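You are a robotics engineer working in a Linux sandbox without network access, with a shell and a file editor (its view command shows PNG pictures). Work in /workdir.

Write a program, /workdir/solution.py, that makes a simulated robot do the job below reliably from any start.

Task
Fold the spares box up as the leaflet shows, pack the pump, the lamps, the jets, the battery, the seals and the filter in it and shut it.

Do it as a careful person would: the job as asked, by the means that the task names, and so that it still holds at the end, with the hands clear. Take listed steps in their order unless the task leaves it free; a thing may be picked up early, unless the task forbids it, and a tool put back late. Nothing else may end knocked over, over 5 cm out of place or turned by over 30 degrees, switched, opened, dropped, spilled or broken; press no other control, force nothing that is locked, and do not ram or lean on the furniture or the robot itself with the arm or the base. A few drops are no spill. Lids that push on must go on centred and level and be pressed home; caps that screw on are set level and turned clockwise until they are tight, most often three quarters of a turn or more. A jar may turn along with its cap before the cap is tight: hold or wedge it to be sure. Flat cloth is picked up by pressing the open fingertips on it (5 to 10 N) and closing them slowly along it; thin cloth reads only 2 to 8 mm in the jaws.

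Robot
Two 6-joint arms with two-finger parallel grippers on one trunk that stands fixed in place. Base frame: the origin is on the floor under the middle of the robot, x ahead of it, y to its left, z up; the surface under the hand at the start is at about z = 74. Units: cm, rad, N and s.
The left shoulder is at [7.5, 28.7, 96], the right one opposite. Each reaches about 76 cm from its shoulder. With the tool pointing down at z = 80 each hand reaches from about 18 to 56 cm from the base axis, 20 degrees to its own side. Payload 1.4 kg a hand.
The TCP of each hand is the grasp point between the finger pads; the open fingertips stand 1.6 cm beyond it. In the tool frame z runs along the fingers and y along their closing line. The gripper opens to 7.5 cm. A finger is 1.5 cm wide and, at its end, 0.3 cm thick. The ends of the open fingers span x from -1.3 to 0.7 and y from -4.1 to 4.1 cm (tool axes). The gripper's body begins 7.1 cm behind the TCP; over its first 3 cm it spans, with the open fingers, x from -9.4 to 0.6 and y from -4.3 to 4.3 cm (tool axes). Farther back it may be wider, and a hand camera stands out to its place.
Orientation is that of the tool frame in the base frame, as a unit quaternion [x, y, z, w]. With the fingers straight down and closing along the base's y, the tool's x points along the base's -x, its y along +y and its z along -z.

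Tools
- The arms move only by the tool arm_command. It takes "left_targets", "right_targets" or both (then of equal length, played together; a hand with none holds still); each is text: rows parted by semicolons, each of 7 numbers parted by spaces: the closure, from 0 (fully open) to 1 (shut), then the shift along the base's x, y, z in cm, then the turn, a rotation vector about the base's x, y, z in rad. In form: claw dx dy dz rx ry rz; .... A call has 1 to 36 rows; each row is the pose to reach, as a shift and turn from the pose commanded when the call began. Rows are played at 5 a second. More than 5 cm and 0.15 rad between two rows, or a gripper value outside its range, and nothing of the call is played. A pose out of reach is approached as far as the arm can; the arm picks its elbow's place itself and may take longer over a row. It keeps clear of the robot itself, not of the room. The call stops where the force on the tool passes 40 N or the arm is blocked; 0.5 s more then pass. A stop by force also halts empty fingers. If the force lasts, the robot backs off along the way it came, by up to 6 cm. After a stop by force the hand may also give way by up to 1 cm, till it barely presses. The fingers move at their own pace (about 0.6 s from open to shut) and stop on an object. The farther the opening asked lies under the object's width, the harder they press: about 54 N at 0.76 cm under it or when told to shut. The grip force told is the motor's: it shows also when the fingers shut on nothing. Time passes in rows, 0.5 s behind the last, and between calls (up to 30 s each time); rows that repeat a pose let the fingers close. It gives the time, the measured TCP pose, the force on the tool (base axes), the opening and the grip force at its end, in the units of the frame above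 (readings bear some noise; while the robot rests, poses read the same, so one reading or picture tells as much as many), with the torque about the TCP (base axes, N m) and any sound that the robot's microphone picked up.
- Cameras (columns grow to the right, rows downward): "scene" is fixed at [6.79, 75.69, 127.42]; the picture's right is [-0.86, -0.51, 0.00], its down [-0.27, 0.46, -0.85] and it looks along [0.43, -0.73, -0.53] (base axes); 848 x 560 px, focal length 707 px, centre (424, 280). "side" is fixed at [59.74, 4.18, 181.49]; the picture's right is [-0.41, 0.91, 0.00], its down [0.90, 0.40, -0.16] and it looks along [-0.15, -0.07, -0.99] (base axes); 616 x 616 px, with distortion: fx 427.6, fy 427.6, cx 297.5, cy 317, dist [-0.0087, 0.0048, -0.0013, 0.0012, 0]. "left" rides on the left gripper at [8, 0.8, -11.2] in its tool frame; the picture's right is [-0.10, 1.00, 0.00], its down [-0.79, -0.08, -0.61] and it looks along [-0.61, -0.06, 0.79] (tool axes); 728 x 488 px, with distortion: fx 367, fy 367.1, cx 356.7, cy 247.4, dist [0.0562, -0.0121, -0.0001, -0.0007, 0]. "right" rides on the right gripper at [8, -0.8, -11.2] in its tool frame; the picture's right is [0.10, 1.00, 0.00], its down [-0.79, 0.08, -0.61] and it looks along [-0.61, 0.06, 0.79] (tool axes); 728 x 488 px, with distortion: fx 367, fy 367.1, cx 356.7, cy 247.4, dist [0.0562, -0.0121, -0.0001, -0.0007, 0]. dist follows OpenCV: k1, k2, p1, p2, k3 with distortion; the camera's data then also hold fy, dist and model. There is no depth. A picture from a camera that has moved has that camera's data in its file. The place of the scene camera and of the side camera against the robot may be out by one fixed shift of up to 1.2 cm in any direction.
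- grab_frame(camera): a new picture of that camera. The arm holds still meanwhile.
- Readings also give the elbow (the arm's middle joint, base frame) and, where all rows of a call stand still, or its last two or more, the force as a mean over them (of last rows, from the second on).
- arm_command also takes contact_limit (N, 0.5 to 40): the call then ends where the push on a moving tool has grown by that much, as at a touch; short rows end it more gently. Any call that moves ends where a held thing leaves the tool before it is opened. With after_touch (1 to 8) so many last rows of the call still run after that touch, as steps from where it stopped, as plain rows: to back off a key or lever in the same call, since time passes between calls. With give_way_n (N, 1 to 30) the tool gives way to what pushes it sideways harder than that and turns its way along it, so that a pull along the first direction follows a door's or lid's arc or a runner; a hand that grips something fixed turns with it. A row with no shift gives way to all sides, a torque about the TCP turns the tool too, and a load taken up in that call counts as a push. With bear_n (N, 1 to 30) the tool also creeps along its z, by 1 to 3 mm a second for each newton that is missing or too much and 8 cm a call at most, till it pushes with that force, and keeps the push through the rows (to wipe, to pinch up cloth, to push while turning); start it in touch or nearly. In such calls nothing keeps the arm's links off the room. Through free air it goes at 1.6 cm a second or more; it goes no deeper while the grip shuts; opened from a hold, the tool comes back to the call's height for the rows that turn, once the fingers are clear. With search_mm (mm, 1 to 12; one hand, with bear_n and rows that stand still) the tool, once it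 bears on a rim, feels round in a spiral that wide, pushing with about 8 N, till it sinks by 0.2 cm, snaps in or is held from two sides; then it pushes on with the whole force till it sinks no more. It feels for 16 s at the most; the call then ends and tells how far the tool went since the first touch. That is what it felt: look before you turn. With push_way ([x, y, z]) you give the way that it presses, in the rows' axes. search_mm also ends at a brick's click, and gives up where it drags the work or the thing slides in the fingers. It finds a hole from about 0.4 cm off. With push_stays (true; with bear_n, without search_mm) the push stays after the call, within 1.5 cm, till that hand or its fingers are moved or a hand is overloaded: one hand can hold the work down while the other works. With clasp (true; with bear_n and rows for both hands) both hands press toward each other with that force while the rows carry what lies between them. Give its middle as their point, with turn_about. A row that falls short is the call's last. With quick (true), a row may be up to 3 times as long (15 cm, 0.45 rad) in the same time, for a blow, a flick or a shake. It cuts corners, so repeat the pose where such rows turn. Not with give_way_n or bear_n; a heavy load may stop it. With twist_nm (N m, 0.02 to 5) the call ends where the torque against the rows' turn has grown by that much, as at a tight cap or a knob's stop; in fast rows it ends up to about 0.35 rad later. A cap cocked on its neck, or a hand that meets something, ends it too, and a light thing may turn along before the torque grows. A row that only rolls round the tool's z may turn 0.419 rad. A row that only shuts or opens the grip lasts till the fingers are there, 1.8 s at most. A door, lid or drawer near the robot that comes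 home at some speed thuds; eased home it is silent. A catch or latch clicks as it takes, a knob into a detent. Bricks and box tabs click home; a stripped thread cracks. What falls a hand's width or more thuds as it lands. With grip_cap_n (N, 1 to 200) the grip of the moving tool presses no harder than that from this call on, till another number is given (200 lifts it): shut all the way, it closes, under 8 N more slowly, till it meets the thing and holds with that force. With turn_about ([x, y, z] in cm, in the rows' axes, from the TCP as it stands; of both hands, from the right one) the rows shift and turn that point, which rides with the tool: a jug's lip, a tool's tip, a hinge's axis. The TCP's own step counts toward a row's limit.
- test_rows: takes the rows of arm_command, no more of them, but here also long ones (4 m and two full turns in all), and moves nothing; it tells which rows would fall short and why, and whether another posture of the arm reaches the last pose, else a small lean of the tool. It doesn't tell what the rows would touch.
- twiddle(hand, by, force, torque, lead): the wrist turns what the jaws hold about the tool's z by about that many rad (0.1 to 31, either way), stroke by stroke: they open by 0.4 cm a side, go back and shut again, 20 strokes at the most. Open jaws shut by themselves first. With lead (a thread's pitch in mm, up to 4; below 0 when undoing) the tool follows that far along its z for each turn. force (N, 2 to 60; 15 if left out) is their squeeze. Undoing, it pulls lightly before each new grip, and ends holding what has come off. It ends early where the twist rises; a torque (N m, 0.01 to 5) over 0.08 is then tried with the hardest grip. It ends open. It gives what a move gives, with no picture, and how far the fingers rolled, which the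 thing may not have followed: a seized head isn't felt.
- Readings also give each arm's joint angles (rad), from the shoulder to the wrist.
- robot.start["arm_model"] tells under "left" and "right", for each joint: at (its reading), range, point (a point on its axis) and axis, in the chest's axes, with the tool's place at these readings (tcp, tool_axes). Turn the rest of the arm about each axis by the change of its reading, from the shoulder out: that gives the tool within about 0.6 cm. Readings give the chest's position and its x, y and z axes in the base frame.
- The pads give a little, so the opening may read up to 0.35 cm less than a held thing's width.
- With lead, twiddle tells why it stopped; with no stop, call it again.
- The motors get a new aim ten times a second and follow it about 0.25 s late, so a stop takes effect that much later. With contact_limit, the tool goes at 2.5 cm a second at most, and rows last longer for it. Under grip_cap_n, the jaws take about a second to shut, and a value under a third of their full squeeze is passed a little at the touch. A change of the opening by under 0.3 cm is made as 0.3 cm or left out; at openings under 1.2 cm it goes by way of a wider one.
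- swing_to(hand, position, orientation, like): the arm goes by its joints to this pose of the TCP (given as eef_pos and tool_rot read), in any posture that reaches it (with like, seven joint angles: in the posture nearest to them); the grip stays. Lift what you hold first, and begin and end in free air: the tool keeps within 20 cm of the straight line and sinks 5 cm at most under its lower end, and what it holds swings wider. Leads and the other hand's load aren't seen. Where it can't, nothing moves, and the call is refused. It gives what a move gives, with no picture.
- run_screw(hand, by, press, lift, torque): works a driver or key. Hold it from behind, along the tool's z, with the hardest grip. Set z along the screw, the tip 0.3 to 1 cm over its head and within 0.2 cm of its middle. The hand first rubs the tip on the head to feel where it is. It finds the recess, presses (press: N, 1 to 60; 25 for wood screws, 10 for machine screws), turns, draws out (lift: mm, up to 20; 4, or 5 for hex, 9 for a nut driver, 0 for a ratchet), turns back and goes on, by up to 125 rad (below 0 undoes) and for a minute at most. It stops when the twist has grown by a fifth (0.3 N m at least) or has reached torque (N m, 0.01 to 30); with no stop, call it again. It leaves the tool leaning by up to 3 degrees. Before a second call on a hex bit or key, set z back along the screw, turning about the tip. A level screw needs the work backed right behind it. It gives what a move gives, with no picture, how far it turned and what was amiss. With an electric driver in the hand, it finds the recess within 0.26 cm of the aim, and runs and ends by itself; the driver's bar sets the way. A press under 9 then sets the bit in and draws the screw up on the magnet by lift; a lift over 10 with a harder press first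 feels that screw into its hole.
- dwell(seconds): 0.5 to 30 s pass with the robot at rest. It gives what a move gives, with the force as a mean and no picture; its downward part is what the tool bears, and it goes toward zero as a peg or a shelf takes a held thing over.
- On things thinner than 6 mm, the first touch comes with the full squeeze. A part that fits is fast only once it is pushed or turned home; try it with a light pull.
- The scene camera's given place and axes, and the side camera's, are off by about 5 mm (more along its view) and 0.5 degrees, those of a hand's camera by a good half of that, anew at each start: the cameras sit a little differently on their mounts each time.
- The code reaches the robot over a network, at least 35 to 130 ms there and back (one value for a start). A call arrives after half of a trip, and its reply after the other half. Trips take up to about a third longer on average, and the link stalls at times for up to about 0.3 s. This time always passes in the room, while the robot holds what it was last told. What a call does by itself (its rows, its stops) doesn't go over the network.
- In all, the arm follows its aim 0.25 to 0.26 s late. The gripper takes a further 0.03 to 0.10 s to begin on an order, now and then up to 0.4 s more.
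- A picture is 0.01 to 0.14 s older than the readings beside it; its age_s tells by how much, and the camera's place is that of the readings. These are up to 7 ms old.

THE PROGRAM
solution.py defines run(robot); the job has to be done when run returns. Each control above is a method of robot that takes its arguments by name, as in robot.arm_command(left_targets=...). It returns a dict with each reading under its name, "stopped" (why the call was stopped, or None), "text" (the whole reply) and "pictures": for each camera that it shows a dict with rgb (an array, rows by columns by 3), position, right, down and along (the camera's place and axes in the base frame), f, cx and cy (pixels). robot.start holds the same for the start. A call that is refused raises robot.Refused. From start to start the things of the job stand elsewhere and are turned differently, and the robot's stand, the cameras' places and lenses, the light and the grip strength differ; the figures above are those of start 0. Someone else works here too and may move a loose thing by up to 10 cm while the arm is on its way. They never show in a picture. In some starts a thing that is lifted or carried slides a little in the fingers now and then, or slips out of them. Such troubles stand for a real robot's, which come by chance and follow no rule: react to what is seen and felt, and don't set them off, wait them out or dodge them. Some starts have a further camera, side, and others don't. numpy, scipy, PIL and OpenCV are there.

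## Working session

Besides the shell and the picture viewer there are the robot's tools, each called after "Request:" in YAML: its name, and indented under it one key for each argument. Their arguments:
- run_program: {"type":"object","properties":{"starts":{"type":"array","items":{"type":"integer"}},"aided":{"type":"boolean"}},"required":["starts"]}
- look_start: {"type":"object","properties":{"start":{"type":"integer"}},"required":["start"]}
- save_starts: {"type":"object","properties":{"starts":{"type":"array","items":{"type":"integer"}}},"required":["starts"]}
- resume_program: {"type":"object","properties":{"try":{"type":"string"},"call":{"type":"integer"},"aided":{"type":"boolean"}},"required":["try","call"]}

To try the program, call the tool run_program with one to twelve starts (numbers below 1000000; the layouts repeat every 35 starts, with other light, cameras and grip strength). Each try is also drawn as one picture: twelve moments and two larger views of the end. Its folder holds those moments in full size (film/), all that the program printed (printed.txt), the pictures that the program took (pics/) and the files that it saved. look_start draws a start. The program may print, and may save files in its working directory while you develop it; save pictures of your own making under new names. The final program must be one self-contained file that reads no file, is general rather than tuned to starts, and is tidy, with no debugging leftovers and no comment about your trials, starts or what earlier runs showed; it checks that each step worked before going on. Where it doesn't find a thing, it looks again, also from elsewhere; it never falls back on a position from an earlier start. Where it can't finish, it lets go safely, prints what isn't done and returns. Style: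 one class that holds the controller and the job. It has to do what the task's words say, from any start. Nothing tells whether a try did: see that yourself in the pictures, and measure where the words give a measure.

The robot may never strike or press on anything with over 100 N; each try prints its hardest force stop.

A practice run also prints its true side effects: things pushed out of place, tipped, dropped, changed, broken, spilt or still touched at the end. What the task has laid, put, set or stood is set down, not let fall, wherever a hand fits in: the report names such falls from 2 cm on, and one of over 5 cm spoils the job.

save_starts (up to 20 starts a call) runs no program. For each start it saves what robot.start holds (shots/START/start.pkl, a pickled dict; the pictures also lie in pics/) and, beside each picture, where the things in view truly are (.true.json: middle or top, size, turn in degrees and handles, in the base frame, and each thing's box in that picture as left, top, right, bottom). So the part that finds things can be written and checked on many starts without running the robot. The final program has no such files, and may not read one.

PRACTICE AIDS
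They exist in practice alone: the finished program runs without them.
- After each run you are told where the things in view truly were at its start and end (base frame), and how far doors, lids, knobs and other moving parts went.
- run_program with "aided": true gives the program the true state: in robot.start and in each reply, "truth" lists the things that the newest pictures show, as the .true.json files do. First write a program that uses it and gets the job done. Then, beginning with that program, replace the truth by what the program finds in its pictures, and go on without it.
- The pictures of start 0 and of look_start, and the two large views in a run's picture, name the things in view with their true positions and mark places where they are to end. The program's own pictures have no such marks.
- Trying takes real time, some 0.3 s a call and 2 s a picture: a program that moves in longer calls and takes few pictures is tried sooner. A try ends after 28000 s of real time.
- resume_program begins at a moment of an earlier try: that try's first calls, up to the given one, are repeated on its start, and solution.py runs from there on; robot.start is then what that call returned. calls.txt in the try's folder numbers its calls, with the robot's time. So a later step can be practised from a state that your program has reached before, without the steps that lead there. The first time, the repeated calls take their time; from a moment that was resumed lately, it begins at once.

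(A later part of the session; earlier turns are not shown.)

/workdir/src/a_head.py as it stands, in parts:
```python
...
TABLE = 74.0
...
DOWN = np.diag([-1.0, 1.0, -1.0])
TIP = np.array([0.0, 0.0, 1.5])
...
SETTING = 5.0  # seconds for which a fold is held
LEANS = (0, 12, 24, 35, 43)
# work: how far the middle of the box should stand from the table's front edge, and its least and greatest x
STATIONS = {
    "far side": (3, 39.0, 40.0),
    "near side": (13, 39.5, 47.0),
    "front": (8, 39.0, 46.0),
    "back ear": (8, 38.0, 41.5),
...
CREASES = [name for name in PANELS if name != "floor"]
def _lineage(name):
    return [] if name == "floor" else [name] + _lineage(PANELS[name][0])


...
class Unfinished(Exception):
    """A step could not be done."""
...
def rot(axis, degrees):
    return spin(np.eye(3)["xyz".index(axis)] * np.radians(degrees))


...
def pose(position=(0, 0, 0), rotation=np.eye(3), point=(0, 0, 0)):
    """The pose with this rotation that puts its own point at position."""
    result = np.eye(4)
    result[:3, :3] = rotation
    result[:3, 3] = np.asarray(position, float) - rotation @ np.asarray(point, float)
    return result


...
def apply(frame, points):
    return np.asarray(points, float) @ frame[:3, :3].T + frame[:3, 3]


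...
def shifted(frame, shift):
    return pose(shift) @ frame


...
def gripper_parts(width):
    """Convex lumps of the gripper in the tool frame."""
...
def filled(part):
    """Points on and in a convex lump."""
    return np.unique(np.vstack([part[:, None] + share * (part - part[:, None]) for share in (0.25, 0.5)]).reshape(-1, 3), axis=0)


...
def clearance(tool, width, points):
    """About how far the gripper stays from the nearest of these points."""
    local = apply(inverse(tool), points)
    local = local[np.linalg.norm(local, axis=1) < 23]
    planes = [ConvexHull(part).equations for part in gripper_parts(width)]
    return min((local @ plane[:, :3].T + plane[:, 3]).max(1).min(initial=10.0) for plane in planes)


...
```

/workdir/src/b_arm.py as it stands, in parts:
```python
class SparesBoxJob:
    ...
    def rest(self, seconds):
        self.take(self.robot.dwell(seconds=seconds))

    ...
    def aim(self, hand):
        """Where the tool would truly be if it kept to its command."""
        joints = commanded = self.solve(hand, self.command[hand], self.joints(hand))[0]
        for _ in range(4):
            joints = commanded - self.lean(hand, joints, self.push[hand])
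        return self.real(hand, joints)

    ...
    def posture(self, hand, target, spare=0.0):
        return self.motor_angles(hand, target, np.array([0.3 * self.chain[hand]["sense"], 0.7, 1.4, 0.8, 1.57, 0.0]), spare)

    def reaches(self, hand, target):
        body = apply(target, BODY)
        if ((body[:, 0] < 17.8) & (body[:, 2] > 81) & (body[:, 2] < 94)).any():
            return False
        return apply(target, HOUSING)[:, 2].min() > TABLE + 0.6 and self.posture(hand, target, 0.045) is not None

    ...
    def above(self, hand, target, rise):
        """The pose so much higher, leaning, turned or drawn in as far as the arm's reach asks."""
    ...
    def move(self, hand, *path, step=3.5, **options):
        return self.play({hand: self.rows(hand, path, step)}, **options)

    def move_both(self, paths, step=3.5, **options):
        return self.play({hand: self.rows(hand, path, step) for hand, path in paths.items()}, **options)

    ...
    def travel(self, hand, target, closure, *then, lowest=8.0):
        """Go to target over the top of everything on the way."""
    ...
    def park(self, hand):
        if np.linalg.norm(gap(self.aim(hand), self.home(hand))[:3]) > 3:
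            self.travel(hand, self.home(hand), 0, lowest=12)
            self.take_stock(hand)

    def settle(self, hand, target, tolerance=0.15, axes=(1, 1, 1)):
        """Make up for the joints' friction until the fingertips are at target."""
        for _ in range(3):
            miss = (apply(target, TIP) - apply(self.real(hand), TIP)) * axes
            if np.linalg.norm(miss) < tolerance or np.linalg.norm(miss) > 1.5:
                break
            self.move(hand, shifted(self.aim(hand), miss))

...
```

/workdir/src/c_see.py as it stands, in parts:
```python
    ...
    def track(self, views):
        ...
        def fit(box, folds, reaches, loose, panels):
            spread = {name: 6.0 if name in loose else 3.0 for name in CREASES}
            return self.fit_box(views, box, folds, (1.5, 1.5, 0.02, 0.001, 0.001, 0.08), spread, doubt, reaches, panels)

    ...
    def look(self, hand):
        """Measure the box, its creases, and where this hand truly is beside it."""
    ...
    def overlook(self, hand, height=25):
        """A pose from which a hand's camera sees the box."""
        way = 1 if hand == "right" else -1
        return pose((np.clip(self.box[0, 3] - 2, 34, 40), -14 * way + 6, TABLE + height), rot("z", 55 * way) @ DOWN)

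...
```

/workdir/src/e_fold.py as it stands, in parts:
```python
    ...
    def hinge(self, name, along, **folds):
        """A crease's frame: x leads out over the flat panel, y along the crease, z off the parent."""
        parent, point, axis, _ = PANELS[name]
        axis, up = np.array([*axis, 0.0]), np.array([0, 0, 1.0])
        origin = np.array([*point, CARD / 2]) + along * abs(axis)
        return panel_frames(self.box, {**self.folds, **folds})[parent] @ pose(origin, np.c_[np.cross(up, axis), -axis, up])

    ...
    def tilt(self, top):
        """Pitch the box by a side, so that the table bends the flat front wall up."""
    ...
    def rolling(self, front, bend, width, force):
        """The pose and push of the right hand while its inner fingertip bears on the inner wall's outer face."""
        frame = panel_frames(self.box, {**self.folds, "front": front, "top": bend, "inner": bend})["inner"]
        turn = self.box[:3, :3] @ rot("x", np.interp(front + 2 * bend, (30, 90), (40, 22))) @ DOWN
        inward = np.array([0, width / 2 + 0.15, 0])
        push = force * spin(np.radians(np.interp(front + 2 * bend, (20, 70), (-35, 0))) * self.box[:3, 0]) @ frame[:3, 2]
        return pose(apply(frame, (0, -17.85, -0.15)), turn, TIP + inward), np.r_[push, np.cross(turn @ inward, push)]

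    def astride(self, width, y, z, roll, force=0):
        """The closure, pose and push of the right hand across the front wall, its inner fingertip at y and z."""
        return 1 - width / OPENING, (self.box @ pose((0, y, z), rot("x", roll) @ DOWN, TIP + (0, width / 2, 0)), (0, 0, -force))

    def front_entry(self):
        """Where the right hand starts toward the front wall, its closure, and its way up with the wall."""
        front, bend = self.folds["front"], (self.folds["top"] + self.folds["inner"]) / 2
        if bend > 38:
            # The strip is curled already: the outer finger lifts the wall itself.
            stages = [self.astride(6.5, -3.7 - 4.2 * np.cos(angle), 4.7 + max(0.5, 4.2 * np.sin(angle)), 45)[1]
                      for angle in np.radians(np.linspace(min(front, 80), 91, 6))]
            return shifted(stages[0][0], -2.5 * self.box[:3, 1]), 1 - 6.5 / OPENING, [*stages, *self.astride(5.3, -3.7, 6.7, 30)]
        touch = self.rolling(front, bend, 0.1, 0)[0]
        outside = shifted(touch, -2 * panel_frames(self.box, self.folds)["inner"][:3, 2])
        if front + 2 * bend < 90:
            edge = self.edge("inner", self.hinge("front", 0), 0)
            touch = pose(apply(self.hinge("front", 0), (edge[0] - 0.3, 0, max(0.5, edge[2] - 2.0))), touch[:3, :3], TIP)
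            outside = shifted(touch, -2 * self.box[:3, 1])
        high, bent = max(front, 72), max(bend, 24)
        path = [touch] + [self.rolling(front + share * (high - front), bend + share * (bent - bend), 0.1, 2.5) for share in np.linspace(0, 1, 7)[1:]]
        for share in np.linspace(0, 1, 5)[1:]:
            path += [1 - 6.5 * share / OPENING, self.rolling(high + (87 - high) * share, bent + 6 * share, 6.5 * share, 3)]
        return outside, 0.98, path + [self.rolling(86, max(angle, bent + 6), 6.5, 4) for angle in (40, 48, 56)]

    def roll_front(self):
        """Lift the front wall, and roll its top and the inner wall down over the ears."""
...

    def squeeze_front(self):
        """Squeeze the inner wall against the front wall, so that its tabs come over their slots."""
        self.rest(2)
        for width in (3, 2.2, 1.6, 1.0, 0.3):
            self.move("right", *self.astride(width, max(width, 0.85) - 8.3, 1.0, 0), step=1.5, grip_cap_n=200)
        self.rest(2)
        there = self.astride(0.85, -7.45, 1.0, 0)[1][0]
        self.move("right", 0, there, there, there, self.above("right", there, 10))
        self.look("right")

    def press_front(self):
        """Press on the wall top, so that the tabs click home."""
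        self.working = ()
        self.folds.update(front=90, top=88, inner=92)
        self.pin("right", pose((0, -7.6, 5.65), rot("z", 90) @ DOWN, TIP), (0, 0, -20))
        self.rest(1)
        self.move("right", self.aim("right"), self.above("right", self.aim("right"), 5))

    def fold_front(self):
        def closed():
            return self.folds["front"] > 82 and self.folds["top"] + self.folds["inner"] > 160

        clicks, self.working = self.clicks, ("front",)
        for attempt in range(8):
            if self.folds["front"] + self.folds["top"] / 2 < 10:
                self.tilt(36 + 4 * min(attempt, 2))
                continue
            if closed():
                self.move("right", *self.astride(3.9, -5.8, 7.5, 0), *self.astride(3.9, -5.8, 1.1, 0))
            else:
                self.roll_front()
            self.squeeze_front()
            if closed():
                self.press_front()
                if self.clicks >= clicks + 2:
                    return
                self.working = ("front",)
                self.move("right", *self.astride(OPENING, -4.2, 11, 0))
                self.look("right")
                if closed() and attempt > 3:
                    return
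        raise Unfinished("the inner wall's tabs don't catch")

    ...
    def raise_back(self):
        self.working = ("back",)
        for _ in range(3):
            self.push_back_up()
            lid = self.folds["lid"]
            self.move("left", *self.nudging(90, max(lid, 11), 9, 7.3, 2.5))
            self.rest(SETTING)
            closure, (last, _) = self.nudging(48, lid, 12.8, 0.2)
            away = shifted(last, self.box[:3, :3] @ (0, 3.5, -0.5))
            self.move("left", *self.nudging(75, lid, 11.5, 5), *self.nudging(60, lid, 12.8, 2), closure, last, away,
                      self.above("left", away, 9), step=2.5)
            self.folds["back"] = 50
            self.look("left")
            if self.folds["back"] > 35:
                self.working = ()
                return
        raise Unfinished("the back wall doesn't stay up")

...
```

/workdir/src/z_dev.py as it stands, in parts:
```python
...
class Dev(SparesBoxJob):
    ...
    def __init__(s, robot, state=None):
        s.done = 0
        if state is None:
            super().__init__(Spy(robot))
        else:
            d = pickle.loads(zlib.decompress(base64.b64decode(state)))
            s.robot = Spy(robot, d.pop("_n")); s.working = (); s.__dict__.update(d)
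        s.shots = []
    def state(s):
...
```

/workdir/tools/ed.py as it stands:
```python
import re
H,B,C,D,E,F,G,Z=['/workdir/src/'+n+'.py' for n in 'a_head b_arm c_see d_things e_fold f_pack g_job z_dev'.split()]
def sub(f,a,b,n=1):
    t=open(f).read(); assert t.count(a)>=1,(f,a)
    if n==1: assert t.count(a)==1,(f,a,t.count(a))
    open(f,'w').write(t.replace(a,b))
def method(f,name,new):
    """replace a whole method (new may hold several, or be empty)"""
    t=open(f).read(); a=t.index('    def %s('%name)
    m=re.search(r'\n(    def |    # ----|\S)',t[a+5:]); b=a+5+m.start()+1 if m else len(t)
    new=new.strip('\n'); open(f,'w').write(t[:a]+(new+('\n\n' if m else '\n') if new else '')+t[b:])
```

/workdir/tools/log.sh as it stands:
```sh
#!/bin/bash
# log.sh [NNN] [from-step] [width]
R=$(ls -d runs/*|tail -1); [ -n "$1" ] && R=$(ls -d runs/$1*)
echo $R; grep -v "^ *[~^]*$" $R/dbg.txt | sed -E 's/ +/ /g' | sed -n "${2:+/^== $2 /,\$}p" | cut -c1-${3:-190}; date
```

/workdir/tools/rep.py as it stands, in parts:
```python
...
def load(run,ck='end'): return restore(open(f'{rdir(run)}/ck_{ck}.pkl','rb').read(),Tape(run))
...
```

```bash
cd /workdir
cat > tmp/r2.py <<'E'
import sys; sys.path.insert(0,'/workdir/tools')
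from rep import *
s=load(90,6)
for xr in (2,3.5):
  for xl,roll in ((-8,25),(-8.5,30),(-8.5,36)):
    out=[]
    for bx in (37.5,39,43,45):
      for by,yaw in ((0,-5),(-3,-11),(3,1)):
        box=pose((bx,by,TABLE),rot('z',yaw))
        R=box@pose((xr,-7.4,1.0),DOWN,TIP+(0,0.45,0))
        L=box@pose((xl,-7.65,5.7),rot('y',-roll)@rot('z',-90)@DOWN,TIP)
        pts=apply(R,np.vstack([filled(p) for p in gripper_parts(0.9)]))
        out.append('%d%d%d%d'%(s.reaches('right',R),s.reaches('right',shifted(R,(0,0,7))),s.reaches('left',L),s.reaches('left',shifted(L,(0,0,3)))))
    print(xr,xl,roll,round(clearance(L,0.2,pts),1),*out, s.posture('left',L))
E
python3 tmp/r2.py
```

```text
2 -8 25 -0.2 1111 1100 1111 1111 1111 1111 1111 1111 1111 1111 1111 1011 [ 1.04  0.82  1.43  0.66  1.96 -0.58]
2 -8.5 30 0.7 1101 1100 1111 1111 1101 1111 1111 1111 1111 1111 1111 1011 [ 1.07  0.79  1.52  0.57  2.05 -0.56]
2 -8.5 36 1.2 1100 1100 1100 1101 1100 1101 1111 1111 1111 1111 1111 1011 [ 1.11  0.78  1.59  0.46  2.14 -0.56]
3.5 -8 25 0.8 1111 1100 1111 1111 1111 1111 1111 1111 1111 1111 1111 0011 [ 1.04  0.82  1.43  0.66  1.96 -0.58]
3.5 -8.5 30 1.8 1101 1100 1111 1111 1101 1111 1111 1111 1111 1111 1111 0011 [ 1.07  0.79  1.52  0.57  2.05 -0.56]
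3.5 -8.5 36 2.3 1100 1100 1100 1101 1100 1101 1111 1111 1111 1111 1111 0011 [ 1.11  0.78  1.59  0.46  2.14 -0.56]
```

```bash
cd /workdir; python3 - <<'E'
import sys; sys.path.insert(0,'/workdir/tools')
from ed import *
sub(H,'"front": (8, 39.0, 46.0)','"front": (8, 40.2, 43.0)')
sub(H,'LEANS = (0, 12, 24, 35, 43)\n','LEANS = (0, 12, 24, 35, 43)\nFRONT_GRIP = 3.2  # X of the right hand on the front wall, which leaves room for the left hand beside it\n')
sub(E,'apply(frame, (0, -17.85, -0.15))','apply(frame, (FRONT_GRIP, -17.85, -0.15))')
sub(E,'(self.box @ pose((0, y, z), rot("x", roll) @ DOWN','(self.box @ pose((FRONT_GRIP, y, z), rot("x", roll) @ DOWN')
sub(E,'''            edge = self.edge("inner", self.hinge("front", 0), 0)
            touch = pose(apply(self.hinge("front", 0), (edge[0]''','''            hinge = self.hinge("front", FRONT_GRIP)
            edge = self.edge("inner", hinge, FRONT_GRIP)
            touch = pose(apply(hinge, (edge[0]''')
method(E,'press_front','')
method(E,'squeeze_front','''
    def lock_front(self):
        """Squeeze the inner wall against the front wall while the left hand presses its tabs down; tells whether they click."""
        def squeezing(width):
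            return list(self.astride(width, max(width, 0.9) - 8.3, 1.0, 0))

        def pressing(y, z):
            return self.box @ pose((-8.5, y, z), rot("y", -27) @ rot("z", -90) @ DOWN, TIP + (0, 0.25, 0.1))

        clicks = self.clicks
        for width in (3, 2.2, 1.6, 0.85):
            self.move("right", *squeezing(width), step=1.5, grip_cap_n=200)
        self.move("left", self.aim("left"), self.above("left", self.aim("left"), 8), pressing(3, 8.5), pressing(-7.65, 7.5))
        self.settle("left", pressing(-7.65, 7.0))
        self.move("left", pressing(-7.65, 5.5), step=1.2)
        for width in (0.85, 0.5, 1.25, 0.8, 1.25, 0.3, 1.25, 0.8):
            self.move_both({"left": [(pressing(-7.65, 5.6), (0, 0, -15))], "right": squeezing(width)}, step=1.2)
            self.rest(1)
            if self.clicks >= clicks + 2:
                break
        there = squeezing(0.9)[1][0]
        self.move("left", pressing(-7.65, 5.7), pressing(-7.65, 8), pressing(5, 9))
        self.move("right", 0, there, there, there, self.above("right", there, 10))
        return self.clicks >= clicks + 2
''')
method(E,'fold_front','''
    def fold_front(self):
        self.working = ("front",)
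        for attempt in range(7):
            if self.folds["front"] + self.folds["top"] / 2 < 10:
                self.tilt(36 + 4 * min(attempt, 2))
                continue
            self.roll_front()
            if self.lock_front():
                self.working = ()
                self.folds.update(front=90, top=90, inner=90)
            self.look("right")
            if self.folds["front"] > 82 and (not self.working or attempt > 2):
                return
            self.working = ("front",)
        raise Unfinished("the inner wall's tabs don't catch")
''')
E
python3 tools/build.py - 087:6 last=13 'verbose=("lock_front",)'
```

```text
resume runs/087_start10 call 348
2037 lines
```

Request:
resume_program:
  try: "runs/087_start10"
  call: 348
  aided: true

```text
start 10: the program ran to its end; ended at 1038 s after 294 calls; force stops 0; side effects: spares box roll is still touched; picture: runs/091_start10/film.png
truly, at the start (base frame, cm): spares box middle [34.9, 1.3, 74.1], turned -9.0 degrees; pump middle [64.8, 42.1, 75.0], turned -92.0 degrees; spares box inside top [34.9, 1.5, 74.3], turned -9.0 degrees; lamps middle [21.8, 36.0, 74.8], turned 100.0 degrees; jets middle [48.6, 41.2, 74.9], turned -56.0 degrees; battery middle [47.7, -23.5, 75.0], turned -49.0 degrees; seals middle [22.6, -26.4, 74.8], turned 124.0 degrees; filter middle [32.2, -39.1, 75.0], turned -131.0 degrees; spares box left back ear middle [23.9, 13.9, 74.1], turned to 0.0 degrees (shut 90.0, open 0.0); spares box back wall middle [36.5, 12.0, 74.1], turned to -0.0 degrees (shut 90.0, open 0.0); spares box left lid wing middle [26.5, 24.3, 74.1], turned to 0.0 degrees (shut 90.0, open 0.0); spares box lid middle [38.1, 22.2, 74.1], turned to 0.0 degrees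 (shut 90.0, open 0.0); spares box left side middle [22.2, 3.3, 74.1], turned to 0.0 degrees (shut 90.0, open 0.0); spares box lid flap middle [39.6, 32.0, 74.1], turned to 0.0 degrees (shut 90.0, open 0.0); spares box right back ear middle [49.2, 10.0, 74.1], turned to 0.0 degrees (shut 90.0, open 0.0); spares box right lid wing middle [49.7, 20.8, 74.1], turned to 0.0 degrees (shut 90.0, open 0.0)
truly, at the end (base frame, cm): spares box middle [38.9, 0.8, 74.1], turned -4.0 degrees; pump middle [64.8, 42.1, 75.0], turned -92.0 degrees; spares box inside top [38.9, 1.0, 74.3], turned -4.0 degrees; lamps middle [27.4, 43.7, 74.8], turned 124.0 degrees; jets middle [48.6, 41.2, 74.9], turned -56.0 degrees; battery middle [42.8, -31.2, 75.0], turned -2.0 degrees; seals middle [22.6, -26.4, 74.8], turned 124.0 degrees; filter middle [32.2, -39.1, 75.0], turned -131.0 degrees; spares box wall top middle [38.4, -7.0, 79.5], turned to 85.7 degrees (shut 90.0, open 0.0); spares box front wall middle [38.4, -7.3, 76.8], turned to 90.0 degrees (shut 90.0, open 0.0); spares box inner wall middle [38.4, -6.6, 76.9], turned to 93.5 degrees (shut 90.0, open 0.0); spares box lid flap middle [40.4, 24.0, 90.0], turned to 58.9 degrees (shut 90.0, open 0.0); spares box left front ear middle [31.1, -6.6, 76.8], turned to 89.6 degrees (shut 90.0, open 0.0); spares box right front ear middle [45.6, -7.5, 76.8], turned to 89.6 degrees (shut 90.0, open 0.0); spares box left side middle [28.7, 1.5, 76.8], turned to 89.2 degrees (shut 90.0, open 0.0); spares box right side middle [49.0, 0.1, 76.8], turned to 90.2 degrees (shut 90.0, open 0.0)
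truly, parts that move: spares box left back ear turns from 90 (shut) to 0 (open) degrees: 0 at the start, -9.4 to 152.2 on the way, 89.9 at the end; spares box back wall turns from 90 (shut) to 0 (open) degrees: -0 at the start, -0.7 to 90.5 on the way, 90.5 at the end; spares box left lid wing turns from 90 (shut) to 0 (open) degrees: 0 at the start, 0 to 155.2 on the way, 90.5 at the end; spares box lid turns from 90 (shut) to 0 (open) degrees: 0 at the start, -0.2 to 12.4 on the way, 11 at the end; spares box left side turns from 90 (shut) to 0 (open) degrees: 0 at the start, 0 to 90.2 on the way, 89.2 at the end; spares box lid flap turns from 90 (shut) to 0 (open) degrees: 0 at the start, 0 to 103 on the way, 58.9 at the end; spares box right back ear turns from 90 (shut) to 0 (open) degrees: 0 at the start, -11.7 to 152 on the way, 88.2 at the end; spares box right lid wing turns from 90 (shut) to 0 (open) degrees: 0 at the start, 0 to 152.8 on the way, 86.9 at the end
```

```bash
cd /workdir; tools/log.sh "" "" 160 | head -70
```

```text
runs/091_start10
== 6 the front wall with its top and the inner wall call 348 t 0
 348 t=0 tilt
 348 t=0 carry
 350 look r (37.9,0.5,-7) sh 0.87/304 dr 0.2,-0.2,-0.0 err -0.1,-0.3,-0.5 front=-1(1) top=2(-0) inner=2(-0) B-=-0(-9) 
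 356 look r (39.8,0.1,-5) sh 0.85/290 dr 0.1,-0.1,-0.1 err -0.1,-0.3,-0.4 front=-2(0) top=2(-0) inner=2(-0) B-=-1(-9) 
 364 look r (39.8,-0.3,-6) sh 0.80/305 dr 0.0,-0.1,-0.1 err -0.1,-0.3,-0.2 front=16(17) top=1(1) inner=1(0) B-=-0(-9) 
 366 t=563 roll_front
 368 look l (39.8,-0.3,-6) sh 0.84/285 dr -0.0,0.1,-0.1 err -0.1,-0.3,-0.1 front=11(17) top=7 inner=7 B-=-0(-9) 
 376 look r (39.8,-0.3,-6) sh 0.86/298 dr 0.2,-0.0,-0.1 err -0.1,-0.3,-0.2 front=18(17) top=-0(1) inner=-0(0) B-=-0(-9) 
 388 lock_front:1485 r 3.1,-6.4,0.9 lag 0.1,-0.4,0.1 F 1,1,-0 w 3.07 | F-=90 S-=90 B-=-9 front=89 top=97 F+=90 inner=59
 390 lock_front:1485 r 3.1,-6.8,0.8 lag 0.1,-0.4,0.2 F 2,2,-0 w 2.24 | F-=90 S-=90 B-=-9 front=89 top=85 F+=90 inner=81
 ! stopped 391 lock_front<fold_front<exp stopped in row 1 (right hand): the held thing left the tool; the commanded pose is now the measured one
 392 lock_front:1485 r 3.1,-7.4,0.8 lag 0.0,0.0,0.0 F 0,-0,1 w 1.61 | F-=90 S-=89 B-=-9 front=90 top=78 F+=90 inner=101
 394 lock_front:1485 r 3.1,-7.8,0.8 lag 0.1,-0.1,0.2 F 0,2,-0 w 0.94 | F-=90 S-=89 B-=-9 front=90 top=80 F+=90 inner=100
 396 lock_front:1486 l -9.5,-7.2,7.3 lag 0.7,-0.4,0.2 F 0,-2,1 w 0.16 | F-=90 S-=89 B-=-9 front=90 top=80 F+=90 inner=100 S+=90
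 ! 399 heard: click, click
 400 lock_front:1488 l -9.1,-7.5,6.2 lag 0.4,-0.1,-0.7 F 0,-0,4 w 0.13 | F-=90 S-=89 B-=-9 front=90 top=81 F+=90 inner=100 S+=90
 402 lock_front:1490 l -9.3,-7.4,5.8 lag 0.5,-0.1,-0.3 F -1,0,20 w 0.08 | F-=90 S-=89 B-=-9 front=90 top=84 F+=90 inner=96 S+=90
 402 lock_front:1490 r 3.1,-7.9,0.8 lag 0.1,0.0,0.2 F -0,1,-0 w 0.94 | F-=90 S-=89 B-=-9 front=90 top=84 F+=90 inner=96 S+=90
 405 lock_front:1495 l -9.8,5.8,8.5 lag 1.0,-0.8,0.5 F -0,-1,-1 w 0.16 | F-=90 S-=89 B-=-9 front=90 top=84 F+=90 inner=96 S+=90
 407 lock_front:1496 r 2.9,-8.0,10.6 lag 0.3,0.2,0.4 F 1,-0,-2 w 7.49 | F-=90 S-=89 B-=-9 front=90 top=84 F+=90 inner=95 S+=90
 407 look r (39.8,-0.6,-6) sh 0.93/335 dr 0.0,-0.4,0.1 err -0.2,-0.3,-0.3 inner=88(95) B-=-1(-9) 
== 7 the right back ear call 409 t 614
 411 look r (39.8,-0.7,-6) sh 0.87/310 dr -0.1,-0.3,-0.1 err -0.2,-0.4,-0.3 inner=87(95) B+=-1 B-=-1(-9) 
 416 look l (39.8,-0.7,-6) sh 0.87/239 dr 0.1,-0.1,-0.1 err -0.2,-0.4,-0.3 inner=88(95) F+=84(90) B+=-0(-12) 
 418 t=627 carry
 420 look r (39.8,-0.7,-6) sh 0.88/264 dr 0.2,-0.5,-0.0 err -0.2,-0.4,-0.3 inner=87(95) F+=84(90) B+=-3 
 426 look r (38.2,-0.1,-5) sh 0.88/265 dr 0.2,-0.5,-0.0 err -0.2,-0.4,-0.0 inner=87(95) F+=83(90) B+=-4 
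 429 look r (38.3,-0.0,-5) sh 0.86/308 dr -0.0,-0.4,-0.1 err -0.1,-0.3,0.0 inner=87(95) F+=84(90) B+=-3 F-=84(90) 
 437 look l (38.3,-0.1,-5) sh 0.90/243 dr 0.1,-0.2,-0.2 err -0.1,-0.4,0.1 inner=89(95) F+=84(90) B+=-4(-12) F-=83(90) 
 444 look l (38.3,-0.1,-5) sh 0.84/320 dr -0.0,-0.1,-0.0 err -0.1,-0.4,0.0 B+=98(89) F-=83(90) 
== 8 the left back ear call 446 t 670
 447 look l (38.3,-0.1,-5) sh 0.90/271 dr -0.1,-0.0,-0.1 err -0.1,-0.4,0.1 F-=83(90) B-=-1(-9) 
 454 look l (38.3,-0.1,-5) sh 0.85/346 dr 0.1,-0.0,-0.1 err -0.1,-0.4,0.0 F-=80(90) B-=75(89) 
 461 look l (38.3,-0.1,-5) sh 0.86/341 dr 0.0,-0.1,-0.1 err -0.1,-0.4,-0.0 F-=79(90) B-=86(90) 
== 9 the right wing call 463 t 708
 463 t=708 pry left W+ far wing
 465 look l (38.3,-0.1,-5) sh 0.92/289 dr -0.1,-0.2,-0.0 err -0.1,-0.4,0.0 W+=2(1) B+=95(89) B-=86(90) 
 474 look l (38.3,0.0,-5) sh 0.93/286 dr -0.1,-0.2,-0.1 err -0.1,-0.4,-0.2 W+=5(4) B+=94(89) 
 476 t=732 pry left W+ far wing
 485 look l (38.3,0.1,-5) sh 0.93/286 dr -0.2,-0.1,-0.1 err -0.1,-0.3,-0.3 W+=27(27) B+=94(89) 
 487 t=750 pry left W+ far wing
 494 look l (38.3,0.0,-5) sh 0.93/283 dr -0.1,-0.0,-0.1 err -0.1,-0.5,-0.4 W+=28(27) B+=94(89) 
 496 t=763 pry left W+ far wing
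 504 look l (38.3,0.1,-5) sh 0.93/283 dr -0.1,-0.1,-0.0 err -0.2,-0.4,-0.5 W+=68(68) B+=94(89) 
 506 t=780 crease left W+ far wing
 ! stopped 509 crease<raise_flap<exp stopped in row 19 (left hand): the arm was blocked (hand on something outside); the commanded pose is now the 
 511 look l (37.8,0.2,-2) sh 0.92/272 dr 0.1,-0.1,-0.1 err -0.1,-0.3,-0.1 W+=76(76) B+=93(88) 
 513 t=798 crease left W+ far wing
 ! stopped 517 crease<raise_flap<exp stopped in row 19 (left hand): the arm was blocked; the commanded pose is now the measured one
 519 look l (37.1,0.4,1) sh 0.92/227 dr 0.1,-0.0,0.0 err -0.2,-0.2,0.2 W+=79(80) B+=93(88) 
 521 t=817 crease left W+ far wing
 521 t=817 carry
 523 look r (37.1,0.4,1) sh 0.87/255 dr 0.1,-0.3,-0.0 err -0.2,-0.2,0.2 top=79(84) inner=90(95) W+=78 F-=73(90) 
 529 look r (38.7,0.2,-4) sh 0.87/287 dr -0.0,-0.3,0.0 err -0.1,-0.4,0.1 top=80(84) inner=90(95) W+=78 F-=72(90) 
 533 look l (38.7,0.2,-4) sh 0.93/279 dr -0.1,-0.0,0.0 err -0.1,-0.4,0.1 W+=79(80) 
 542 look l (38.7,0.2,-4) sh 0.90/285 dr 0.0,-0.1,-0.1 err -0.2,-0.4,0.1 W+=89(90) 
== 10 the left wing call 544 t 856
 544 t=856 pry left W- near wing
 545 look l (38.6,0.2,-4) sh 0.88/258 dr 0.1,-0.1,0.1 err -0.3,-0.4,-0.0 W-=2(1) 
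 557 look l (38.5,0.3,-4) sh 0.88/256 dr 0.2,-0.1,0.1 err -0.3,-0.3,-0.8 W-=20(21) 
 559 t=882 pry left W- near wing
 566 look l (38.5,0.4,-3) sh 0.88/265 dr 0.2,-0.1,0.1 err -0.2,-0.3,-0.5 W-=38(37) 
 568 t=899 crease left W- near wing
 574 look l (38.8,0.0,-4) sh 0.87/289 dr 0.3,-0.4,-0.0 err -0.1,-0.5,-0.2 W-=73(74) 
 576 t=918 crease left W- near wing
 582 look l (38.7,-0.1,-4) sh 0.88/279 dr 0.3,-0.3,-0.1 err -0.2,-0.6,-0.2 W-=90(91) 
== 11 the lid's flap call 584 t 936
 584 t=936 pry left flap lid
```

```bash
cd /workdir; tools/log.sh "" 11 160 | head -70
```

```text
runs/091_start10
== 11 the lid's flap call 584 t 936
 584 t=936 pry left flap lid
 585 look l (38.8,-0.1,-4) sh 0.90/253 dr 0.3,-0.5,-0.0 err -0.1,-0.6,-0.3 flap=0(0) 
 597 look l (38.8,0.1,-4) sh 0.86/231 dr 0.3,-0.4,0.1 err -0.1,-0.5,-0.3 flap=20(23) 
 599 t=960 pry left flap lid
 606 look l (38.8,0.3,-4) sh 0.74/204 dr 0.3,-0.4,0.1 err -0.1,-0.5,-0.2 flap=41(41) 
 608 t=978 lift_lid
 610 look r (38.8,0.3,-4) sh 0.82/296 dr 0.1,-0.7,0.0 err -0.1,-0.5,-0.3 inner=88(95) flap=44 F-=69(90) 
 616 look l (38.8,0.3,-4) sh 0.74/185 dr 0.1,-0.3,-0.0 err -0.1,-0.5,-0.2 inner=88(95) flap=40(41) F-=69(90) 
 629 look l (38.8,0.3,-4) sh 0.82/205 dr -0.1,-0.4,0.0 err -0.1,-0.5,0.2 top=81(85) inner=87(94) back=23 lid=0(-0) flap=59(59) F-=68(90) 
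== 12 the back wall call 631 t 1018
 631 t=1018 push_back_up
 632 look l (38.8,0.3,-4) sh 0.85/280 dr 0.3,-0.1,0.0 err -0.1,-0.5,0.2 top=78(85) inner=87(94) back=23 lid=1 F+=68(90) F-=68(90) 
 640 look l (38.8,-0.0,-4) sh 0.59/188 dr 0.3,-0.1,0.2 err -0.1,-0.8,-0.0 top=77(86) inner=87(94) back=39 lid=2 F+=68(90) F-=68(90) 
== 13 end call 642 t 1037
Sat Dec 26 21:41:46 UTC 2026
```

View /workdir/runs/091_start10/film.png

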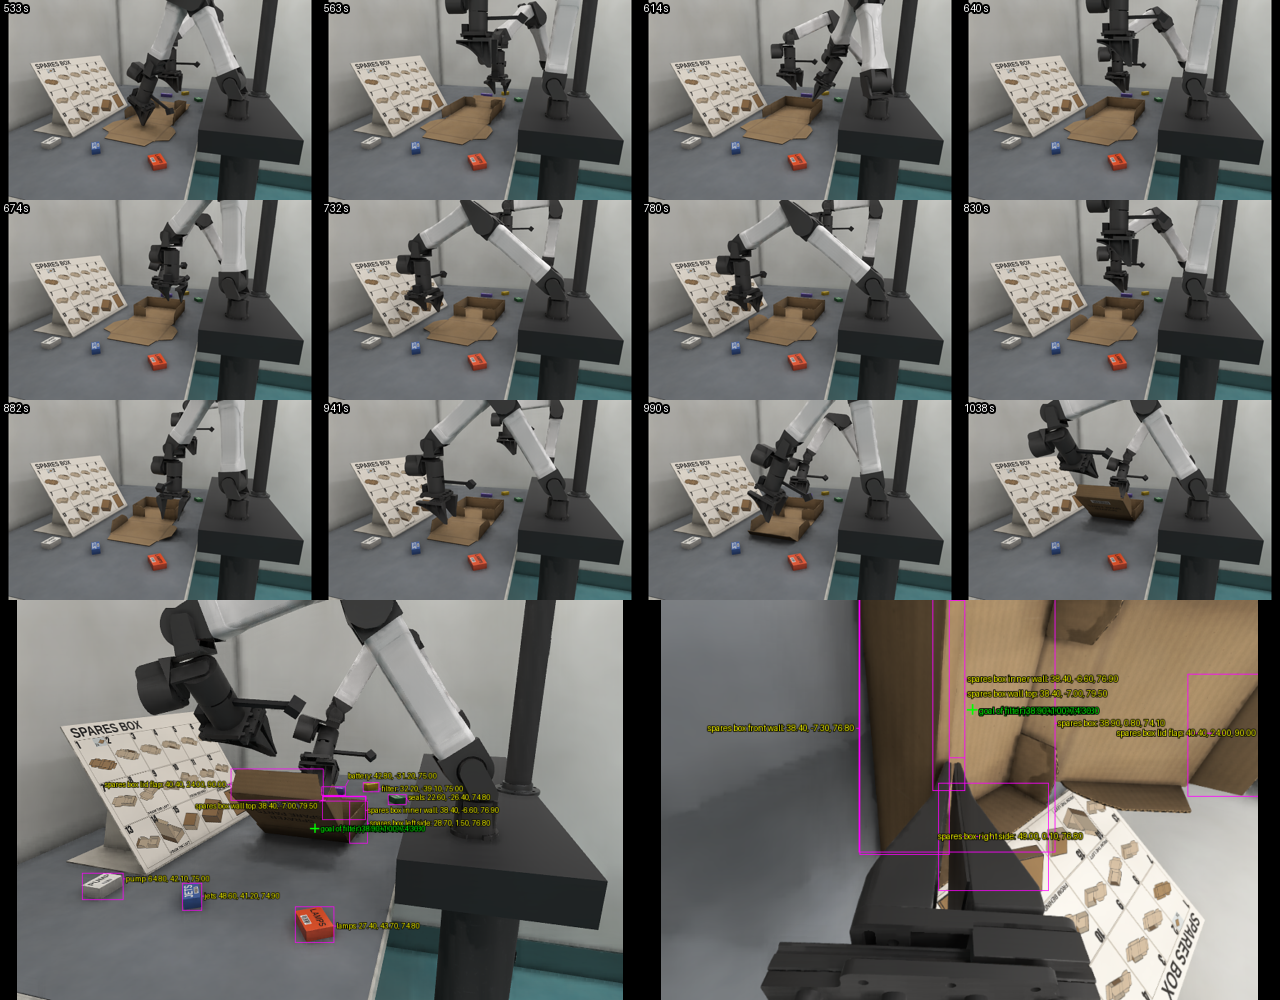

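```bash
cd /workdir; python3 - <<'E'
import sys; sys.path.insert(0,'/workdir/tools')
from ed import *
sub(E,'''        self.move("left", pressing(-7.65, 5.7), pressing(-7.65, 8), pressing(5, 9))
        self.move("right", 0, there, there, there, self.above("right", there, 10))
''','''        self.move_both({"left": [(pressing(-7.65, 5.5), (0, 0, -18))], "right": [0, *[there] * 8]})
        self.move("left", pressing(-7.65, 5.7), pressing(-7.65, 8), pressing(5, 9))
        self.move("right", self.above("right", there, 10))
''')
sub(B,'        self.working = ()\n','        self.working = self.locked = ()\n')
sub(C,'spread = {name: 6.0 if name in loose else 3.0 for name in CREASES}','spread = {name: 6.0 if name in loose else 0.02 if name in self.locked else 3.0 for name in CREASES}')
sub(E,'''            if self.lock_front():
                self.working = ()
                self.folds.update(front=90, top=90, inner=90)
            self.look("right")
            if self.folds["front"] > 82 and (not self.working or attempt > 2):
                return
            self.working = ("front",)
''','''            clicked = self.lock_front()
            self.look("right")
            if self.folds["front"] > 80 and (clicked or attempt > 2):
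                self.working, self.locked = (), [name for name in CREASES if _lineage(name)[-1] != "back" and name[0] != "back ear"]
                self.folds.update(dict.fromkeys(self.locked, 90.0))
                return
''')
sub(E,'''            self.folds["back"] = 50
            self.look("left")
''','''            self.folds["back"] = 50
            self.park("left")
            self.travel("right", self.overlook("right", 16), 0)
            self.look("right")
''')
sub(Z,'s.working = (); s.__dict__.update(d)\n','''s.working = (); s.locked = (); s.__dict__.update(d)
            if s.done > 6:
                s.locked = [name for name in CREASES if _lineage(name)[-1] != "back" and name[0] != "back ear"]
                s.folds.update(dict.fromkeys(s.locked, 90.0))
''')
E
python3 tools/build.py - 091:12
```

```text
resume runs/091_start10 call 631
2040 lines
```

Request:
resume_program:
  try: "runs/091_start10"
  call: 631
  aided: true

```text
start 10: the program ran to its end; ended at 1259 s after 175 calls; force stops 0; side effects: none; picture: runs/092_start10/film.png
truly, at the start (base frame, cm): spares box middle [34.9, 1.3, 74.1], turned -9.0 degrees; pump middle [64.8, 42.1, 75.0], turned -92.0 degrees; spares box inside top [34.9, 1.5, 74.3], turned -9.0 degrees; lamps middle [21.8, 36.0, 74.8], turned 100.0 degrees; jets middle [48.6, 41.2, 74.9], turned -56.0 degrees; battery middle [47.7, -23.5, 75.0], turned -49.0 degrees; seals middle [22.6, -26.4, 74.8], turned 124.0 degrees; filter middle [32.2, -39.1, 75.0], turned -131.0 degrees; spares box left back ear middle [23.9, 13.9, 74.1], turned to 0.0 degrees (shut 90.0, open 0.0); spares box back wall middle [36.5, 12.0, 74.1], turned to -0.0 degrees (shut 90.0, open 0.0); spares box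 left lid wing middle [26.5, 24.3, 74.1], turned to 0.0 degrees (shut 90.0, open 0.0); spares box lid middle [38.1, 22.2, 74.1], turned to 0.0 degrees (shut 90.0, open 0.0); spares box left side middle [22.2, 3.3, 74.1], turned to 0.0 degrees (shut 90.0, open 0.0); spares box lid flap middle [39.6, 32.0, 74.1], turned to 0.0 degrees (shut 90.0, open 0.0); spares box right back ear middle [49.2, 10.0, 74.1], turned to 0.0 degrees (shut 90.0, open 0.0); spares box right lid wing middle [49.7, 20.8, 74.1], turned to 0.0 degrees (shut 90.0, open 0.0)
truly, at the end (base frame, cm): spares box middle [38.9, 0.7, 74.1], turned -4.0 degrees; pump middle [33.5, 3.0, 75.3], turned -94.0 degrees; spares box inside top [38.9, 0.9, 74.3], turned -4.0 degrees; lamps middle [39.4, 4.2, 75.1], turned 86.0 degrees; jets middle [44.9, 4.4, 75.2], turned 86.0 degrees; battery middle [43.3, -3.3, 75.3], turned 86.0 degrees; seals middle [38.4, -3.8, 75.1], turned -95.0 degrees; filter middle [33.8, -3.0, 75.3], turned -94.0 degrees; spares box left back ear middle [32.1, 9.0, 76.8], turned to 89.4 degrees (shut 90.0, open 0.0); spares box wall top middle [38.4, -7.1, 79.5], turned to 89.3 degrees (shut 90.0, open 0.0); spares box left front ear middle [31.1, -6.7, 76.8], turned to 89.6 degrees (shut 90.0, open 0.0); spares box lid flap middle [38.4, -6.3, 78.6], turned to 90.7 degrees (shut 90.0, open 0.0); spares box back wall middle [39.4, 9.0, 76.8], turned to 87.2 degrees (shut 90.0, open 0.0); spares box front wall middle [38.4, -7.5, 76.8], turned to 89.5 degrees (shut 90.0, open 0.0); spares box left lid wing middle [29.2, 1.6, 78.1], turned to 89.9 degrees (shut 90.0, open 0.0); spares box lid middle [38.9, 1.5, 80.1], turned to 87.7 degrees (shut 90.0, open 0.0)
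truly, parts that move: spares box left back ear turns from 90 (shut) to 0 (open) degrees: 0 at the start, -9.4 to 152.2 on the way, 89.4 at the end; spares box back wall turns from 90 (shut) to 0 (open) degrees: -0 at the start, -0.7 to 90.5 on the way, 87.2 at the end; spares box left lid wing turns from 90 (shut) to 0 (open) degrees: 0 at the start, 0 to 155.2 on the way, 89.9 at the end; spares box lid turns from 90 (shut) to 0 (open) degrees: 0 at the start, -0.2 to 87.9 on the way, 87.7 at the end; spares box left side turns from 90 (shut) to 0 (open) degrees: 0 at the start, 0 to 90.2 on the way, 89.2 at the end; spares box lid flap turns from 90 (shut) to 0 (open) degrees: 0 at the start, 0 to 106 on the way, 90.7 at the end; spares box right back ear turns from 90 (shut) to 0 (open) degrees: 0 at the start, -11.7 to 152 on the way, 89.5 at the end; spares box right lid wing turns from 90 (shut) to 0 (open) degrees: 0 at the start, 0 to 152.8 on the way, 88.3 at the end
```

```bash
cd /workdir; tools/log.sh "" "" 160 | head -90
```

```text
runs/092_start10
== 12 the back wall call 631 t 0
 631 t=0 push_back_up
 632 look l (38.8,0.2,-4) sh 0.75/281 dr 0.3,-0.0,0.0 err -0.1,-0.6,0.3 top=90(85) inner=90(94) back=23 lid=1 
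 642 look r (38.8,0.1,-4) sh 0.70/237 dr 0.2,-0.5,0.1 err -0.1,-0.7,0.0 top=90(86) back=39 lid=2 
== 13 packing the pump call 644 t 1043
 647 see pump(65.6,42.2) m0.03 e(0.8,0.1,0)
 649 see pump(65.7,41.9) m0.03 e(0.9,-0.2,0)
 plan pump left lean 30 span 5.0 open 7.5 goal [33.34 2.7 ] in
 653 look l (38.8,0.0,-4) sh 0.59/186 dr 0.0,-0.2,-0.2 err -0.1,-0.8,0.0 top=90(86) 
 663 see pump?
 663 t=1070 search pump
 668 see pump(33.2,3.6) m0.23 e(-0.3,0.5,2)
== 14 packing the lamps call 668 t 1073
 670 see lamps(27.5,44.1) m0.11 e(0.1,0.4,0)
 plan lamps left lean 0 span 4.0 open 7.0 goal [39.36 3.9 ] in
 674 look l (38.8,0.0,-4) sh 0.63/192 dr 0.1,-0.4,-0.1 err -0.1,-0.8,-0.1 top=90(86) 
 684 see lamps(39.5,3.8) m0.04 e(0.0,-0.5,0)
== 15 packing the jets call 684 t 1095
 687 see jets(49.1,40.8) m0.14 e(0.5,-0.4,-1)
 plan jets left lean 0 span 2.6 open 5.6 goal [44.86 3.72] in
 693 look l (38.8,0.1,-4) sh 0.58/188 dr 0.1,-0.3,-0.3 err -0.1,-0.7,-0.0 top=90(86) 
 702 see jets(45.0,4.2) m0.22 e(0.1,-0.2,-1)
== 16 packing the battery call 702 t 1128
 705 see battery(42.9,-31.8) m0.03 e(0.1,-0.6,-0)
 plan battery right lean 0 span 2.2 open 5.2 goal [43.3 -2.95] in
 712 look r (38.8,-0.0,-4) sh 0.64/192 dr 0.2,-0.0,-0.2 err -0.1,-0.8,-0.1 top=90(86) 
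 721 see battery(43.6,-3.0) m0.42 e(0.3,0.2,0)
== 17 packing the seals call 721 t 1153
 723 see seals(22.4,-26.5) m0.19 e(-0.2,-0.1,-3)
 725 see seals(22.4,-26.2) m0.13 e(-0.2,0.2,-2)
 plan seals right lean 22 span 3.4 open 6.4 goal [38.81 -4.02] in
 732 look r (38.8,0.1,-4) sh 0.66/184 dr 0.2,-0.3,-0.2 err -0.1,-0.7,-0.0 top=90(86) 
 741 see seals(38.6,-4.0) m0.17 e(0.2,-0.3,0)
== 18 packing the filter call 741 t 1179
 743 see filter(31.8,-39.7) m0.18 e(-0.4,-0.6,-1)
 plan filter right lean 0 span 2.4 open 5.4 goal [33.88 -3.48] in
 748 look r (38.8,0.2,-4) sh 0.65/220 dr 0.2,-0.4,-0.0 err -0.1,-0.6,-0.0 top=90(86) 
 756 see filter(34.0,-3.1) m0.10 e(0.2,-0.2,-0)
== 19 seeing that all is packed call 756 t 1198
 757 look r (38.8,0.2,-4) sh 0.61/180 dr 0.1,-0.5,-0.1 err -0.1,-0.6,-0.0 top=90(86) 
 759 see pump? lamps(39.6,3.9) m0.03 e(0.1,-0.4,1) jets(45.3,4.2) m0.28 e(0.4,-0.2,-8) battery(43.3,-3.6) m0.09 e(0.0,-0.4,1) seals(38.5,-4.0) m0.15 e(0.1,-0.3,
 759 t=1202 search pump
 764 see pump(33.2,3.4) m0.25 e(-0.3,0.3,2)
 764 t=1205 search filter
 768 see filter(33.9,-2.7) m0.20 e(0.1,0.2,-4)
== 20 shutting the lid call 768 t 1205
 768 t=1205 lower_lid
 768 t=1205 push_back_up
 769 look r (38.8,0.3,-4) sh 0.69/220 dr -0.0,-0.8,0.4 err -0.1,-0.5,0.0 top=90(86) 
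 776 look l (38.8,0.1,-4) sh 0.57/184 dr 0.1,-0.3,-0.1 err -0.1,-0.7,-0.1 
 785 look r (38.8,0.3,-4) sh 0.74/191 dr 0.1,-0.4,-0.0 err -0.1,-0.5,-0.0 
 803 look l (38.8,0.9,-4) sh 0.75/322 dr -0.2,0.2,-0.0 err -0.1,0.2,-0.2 back=94(87) lid=82(88) 
== 21 end call 805 t 1256
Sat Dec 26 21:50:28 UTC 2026
```

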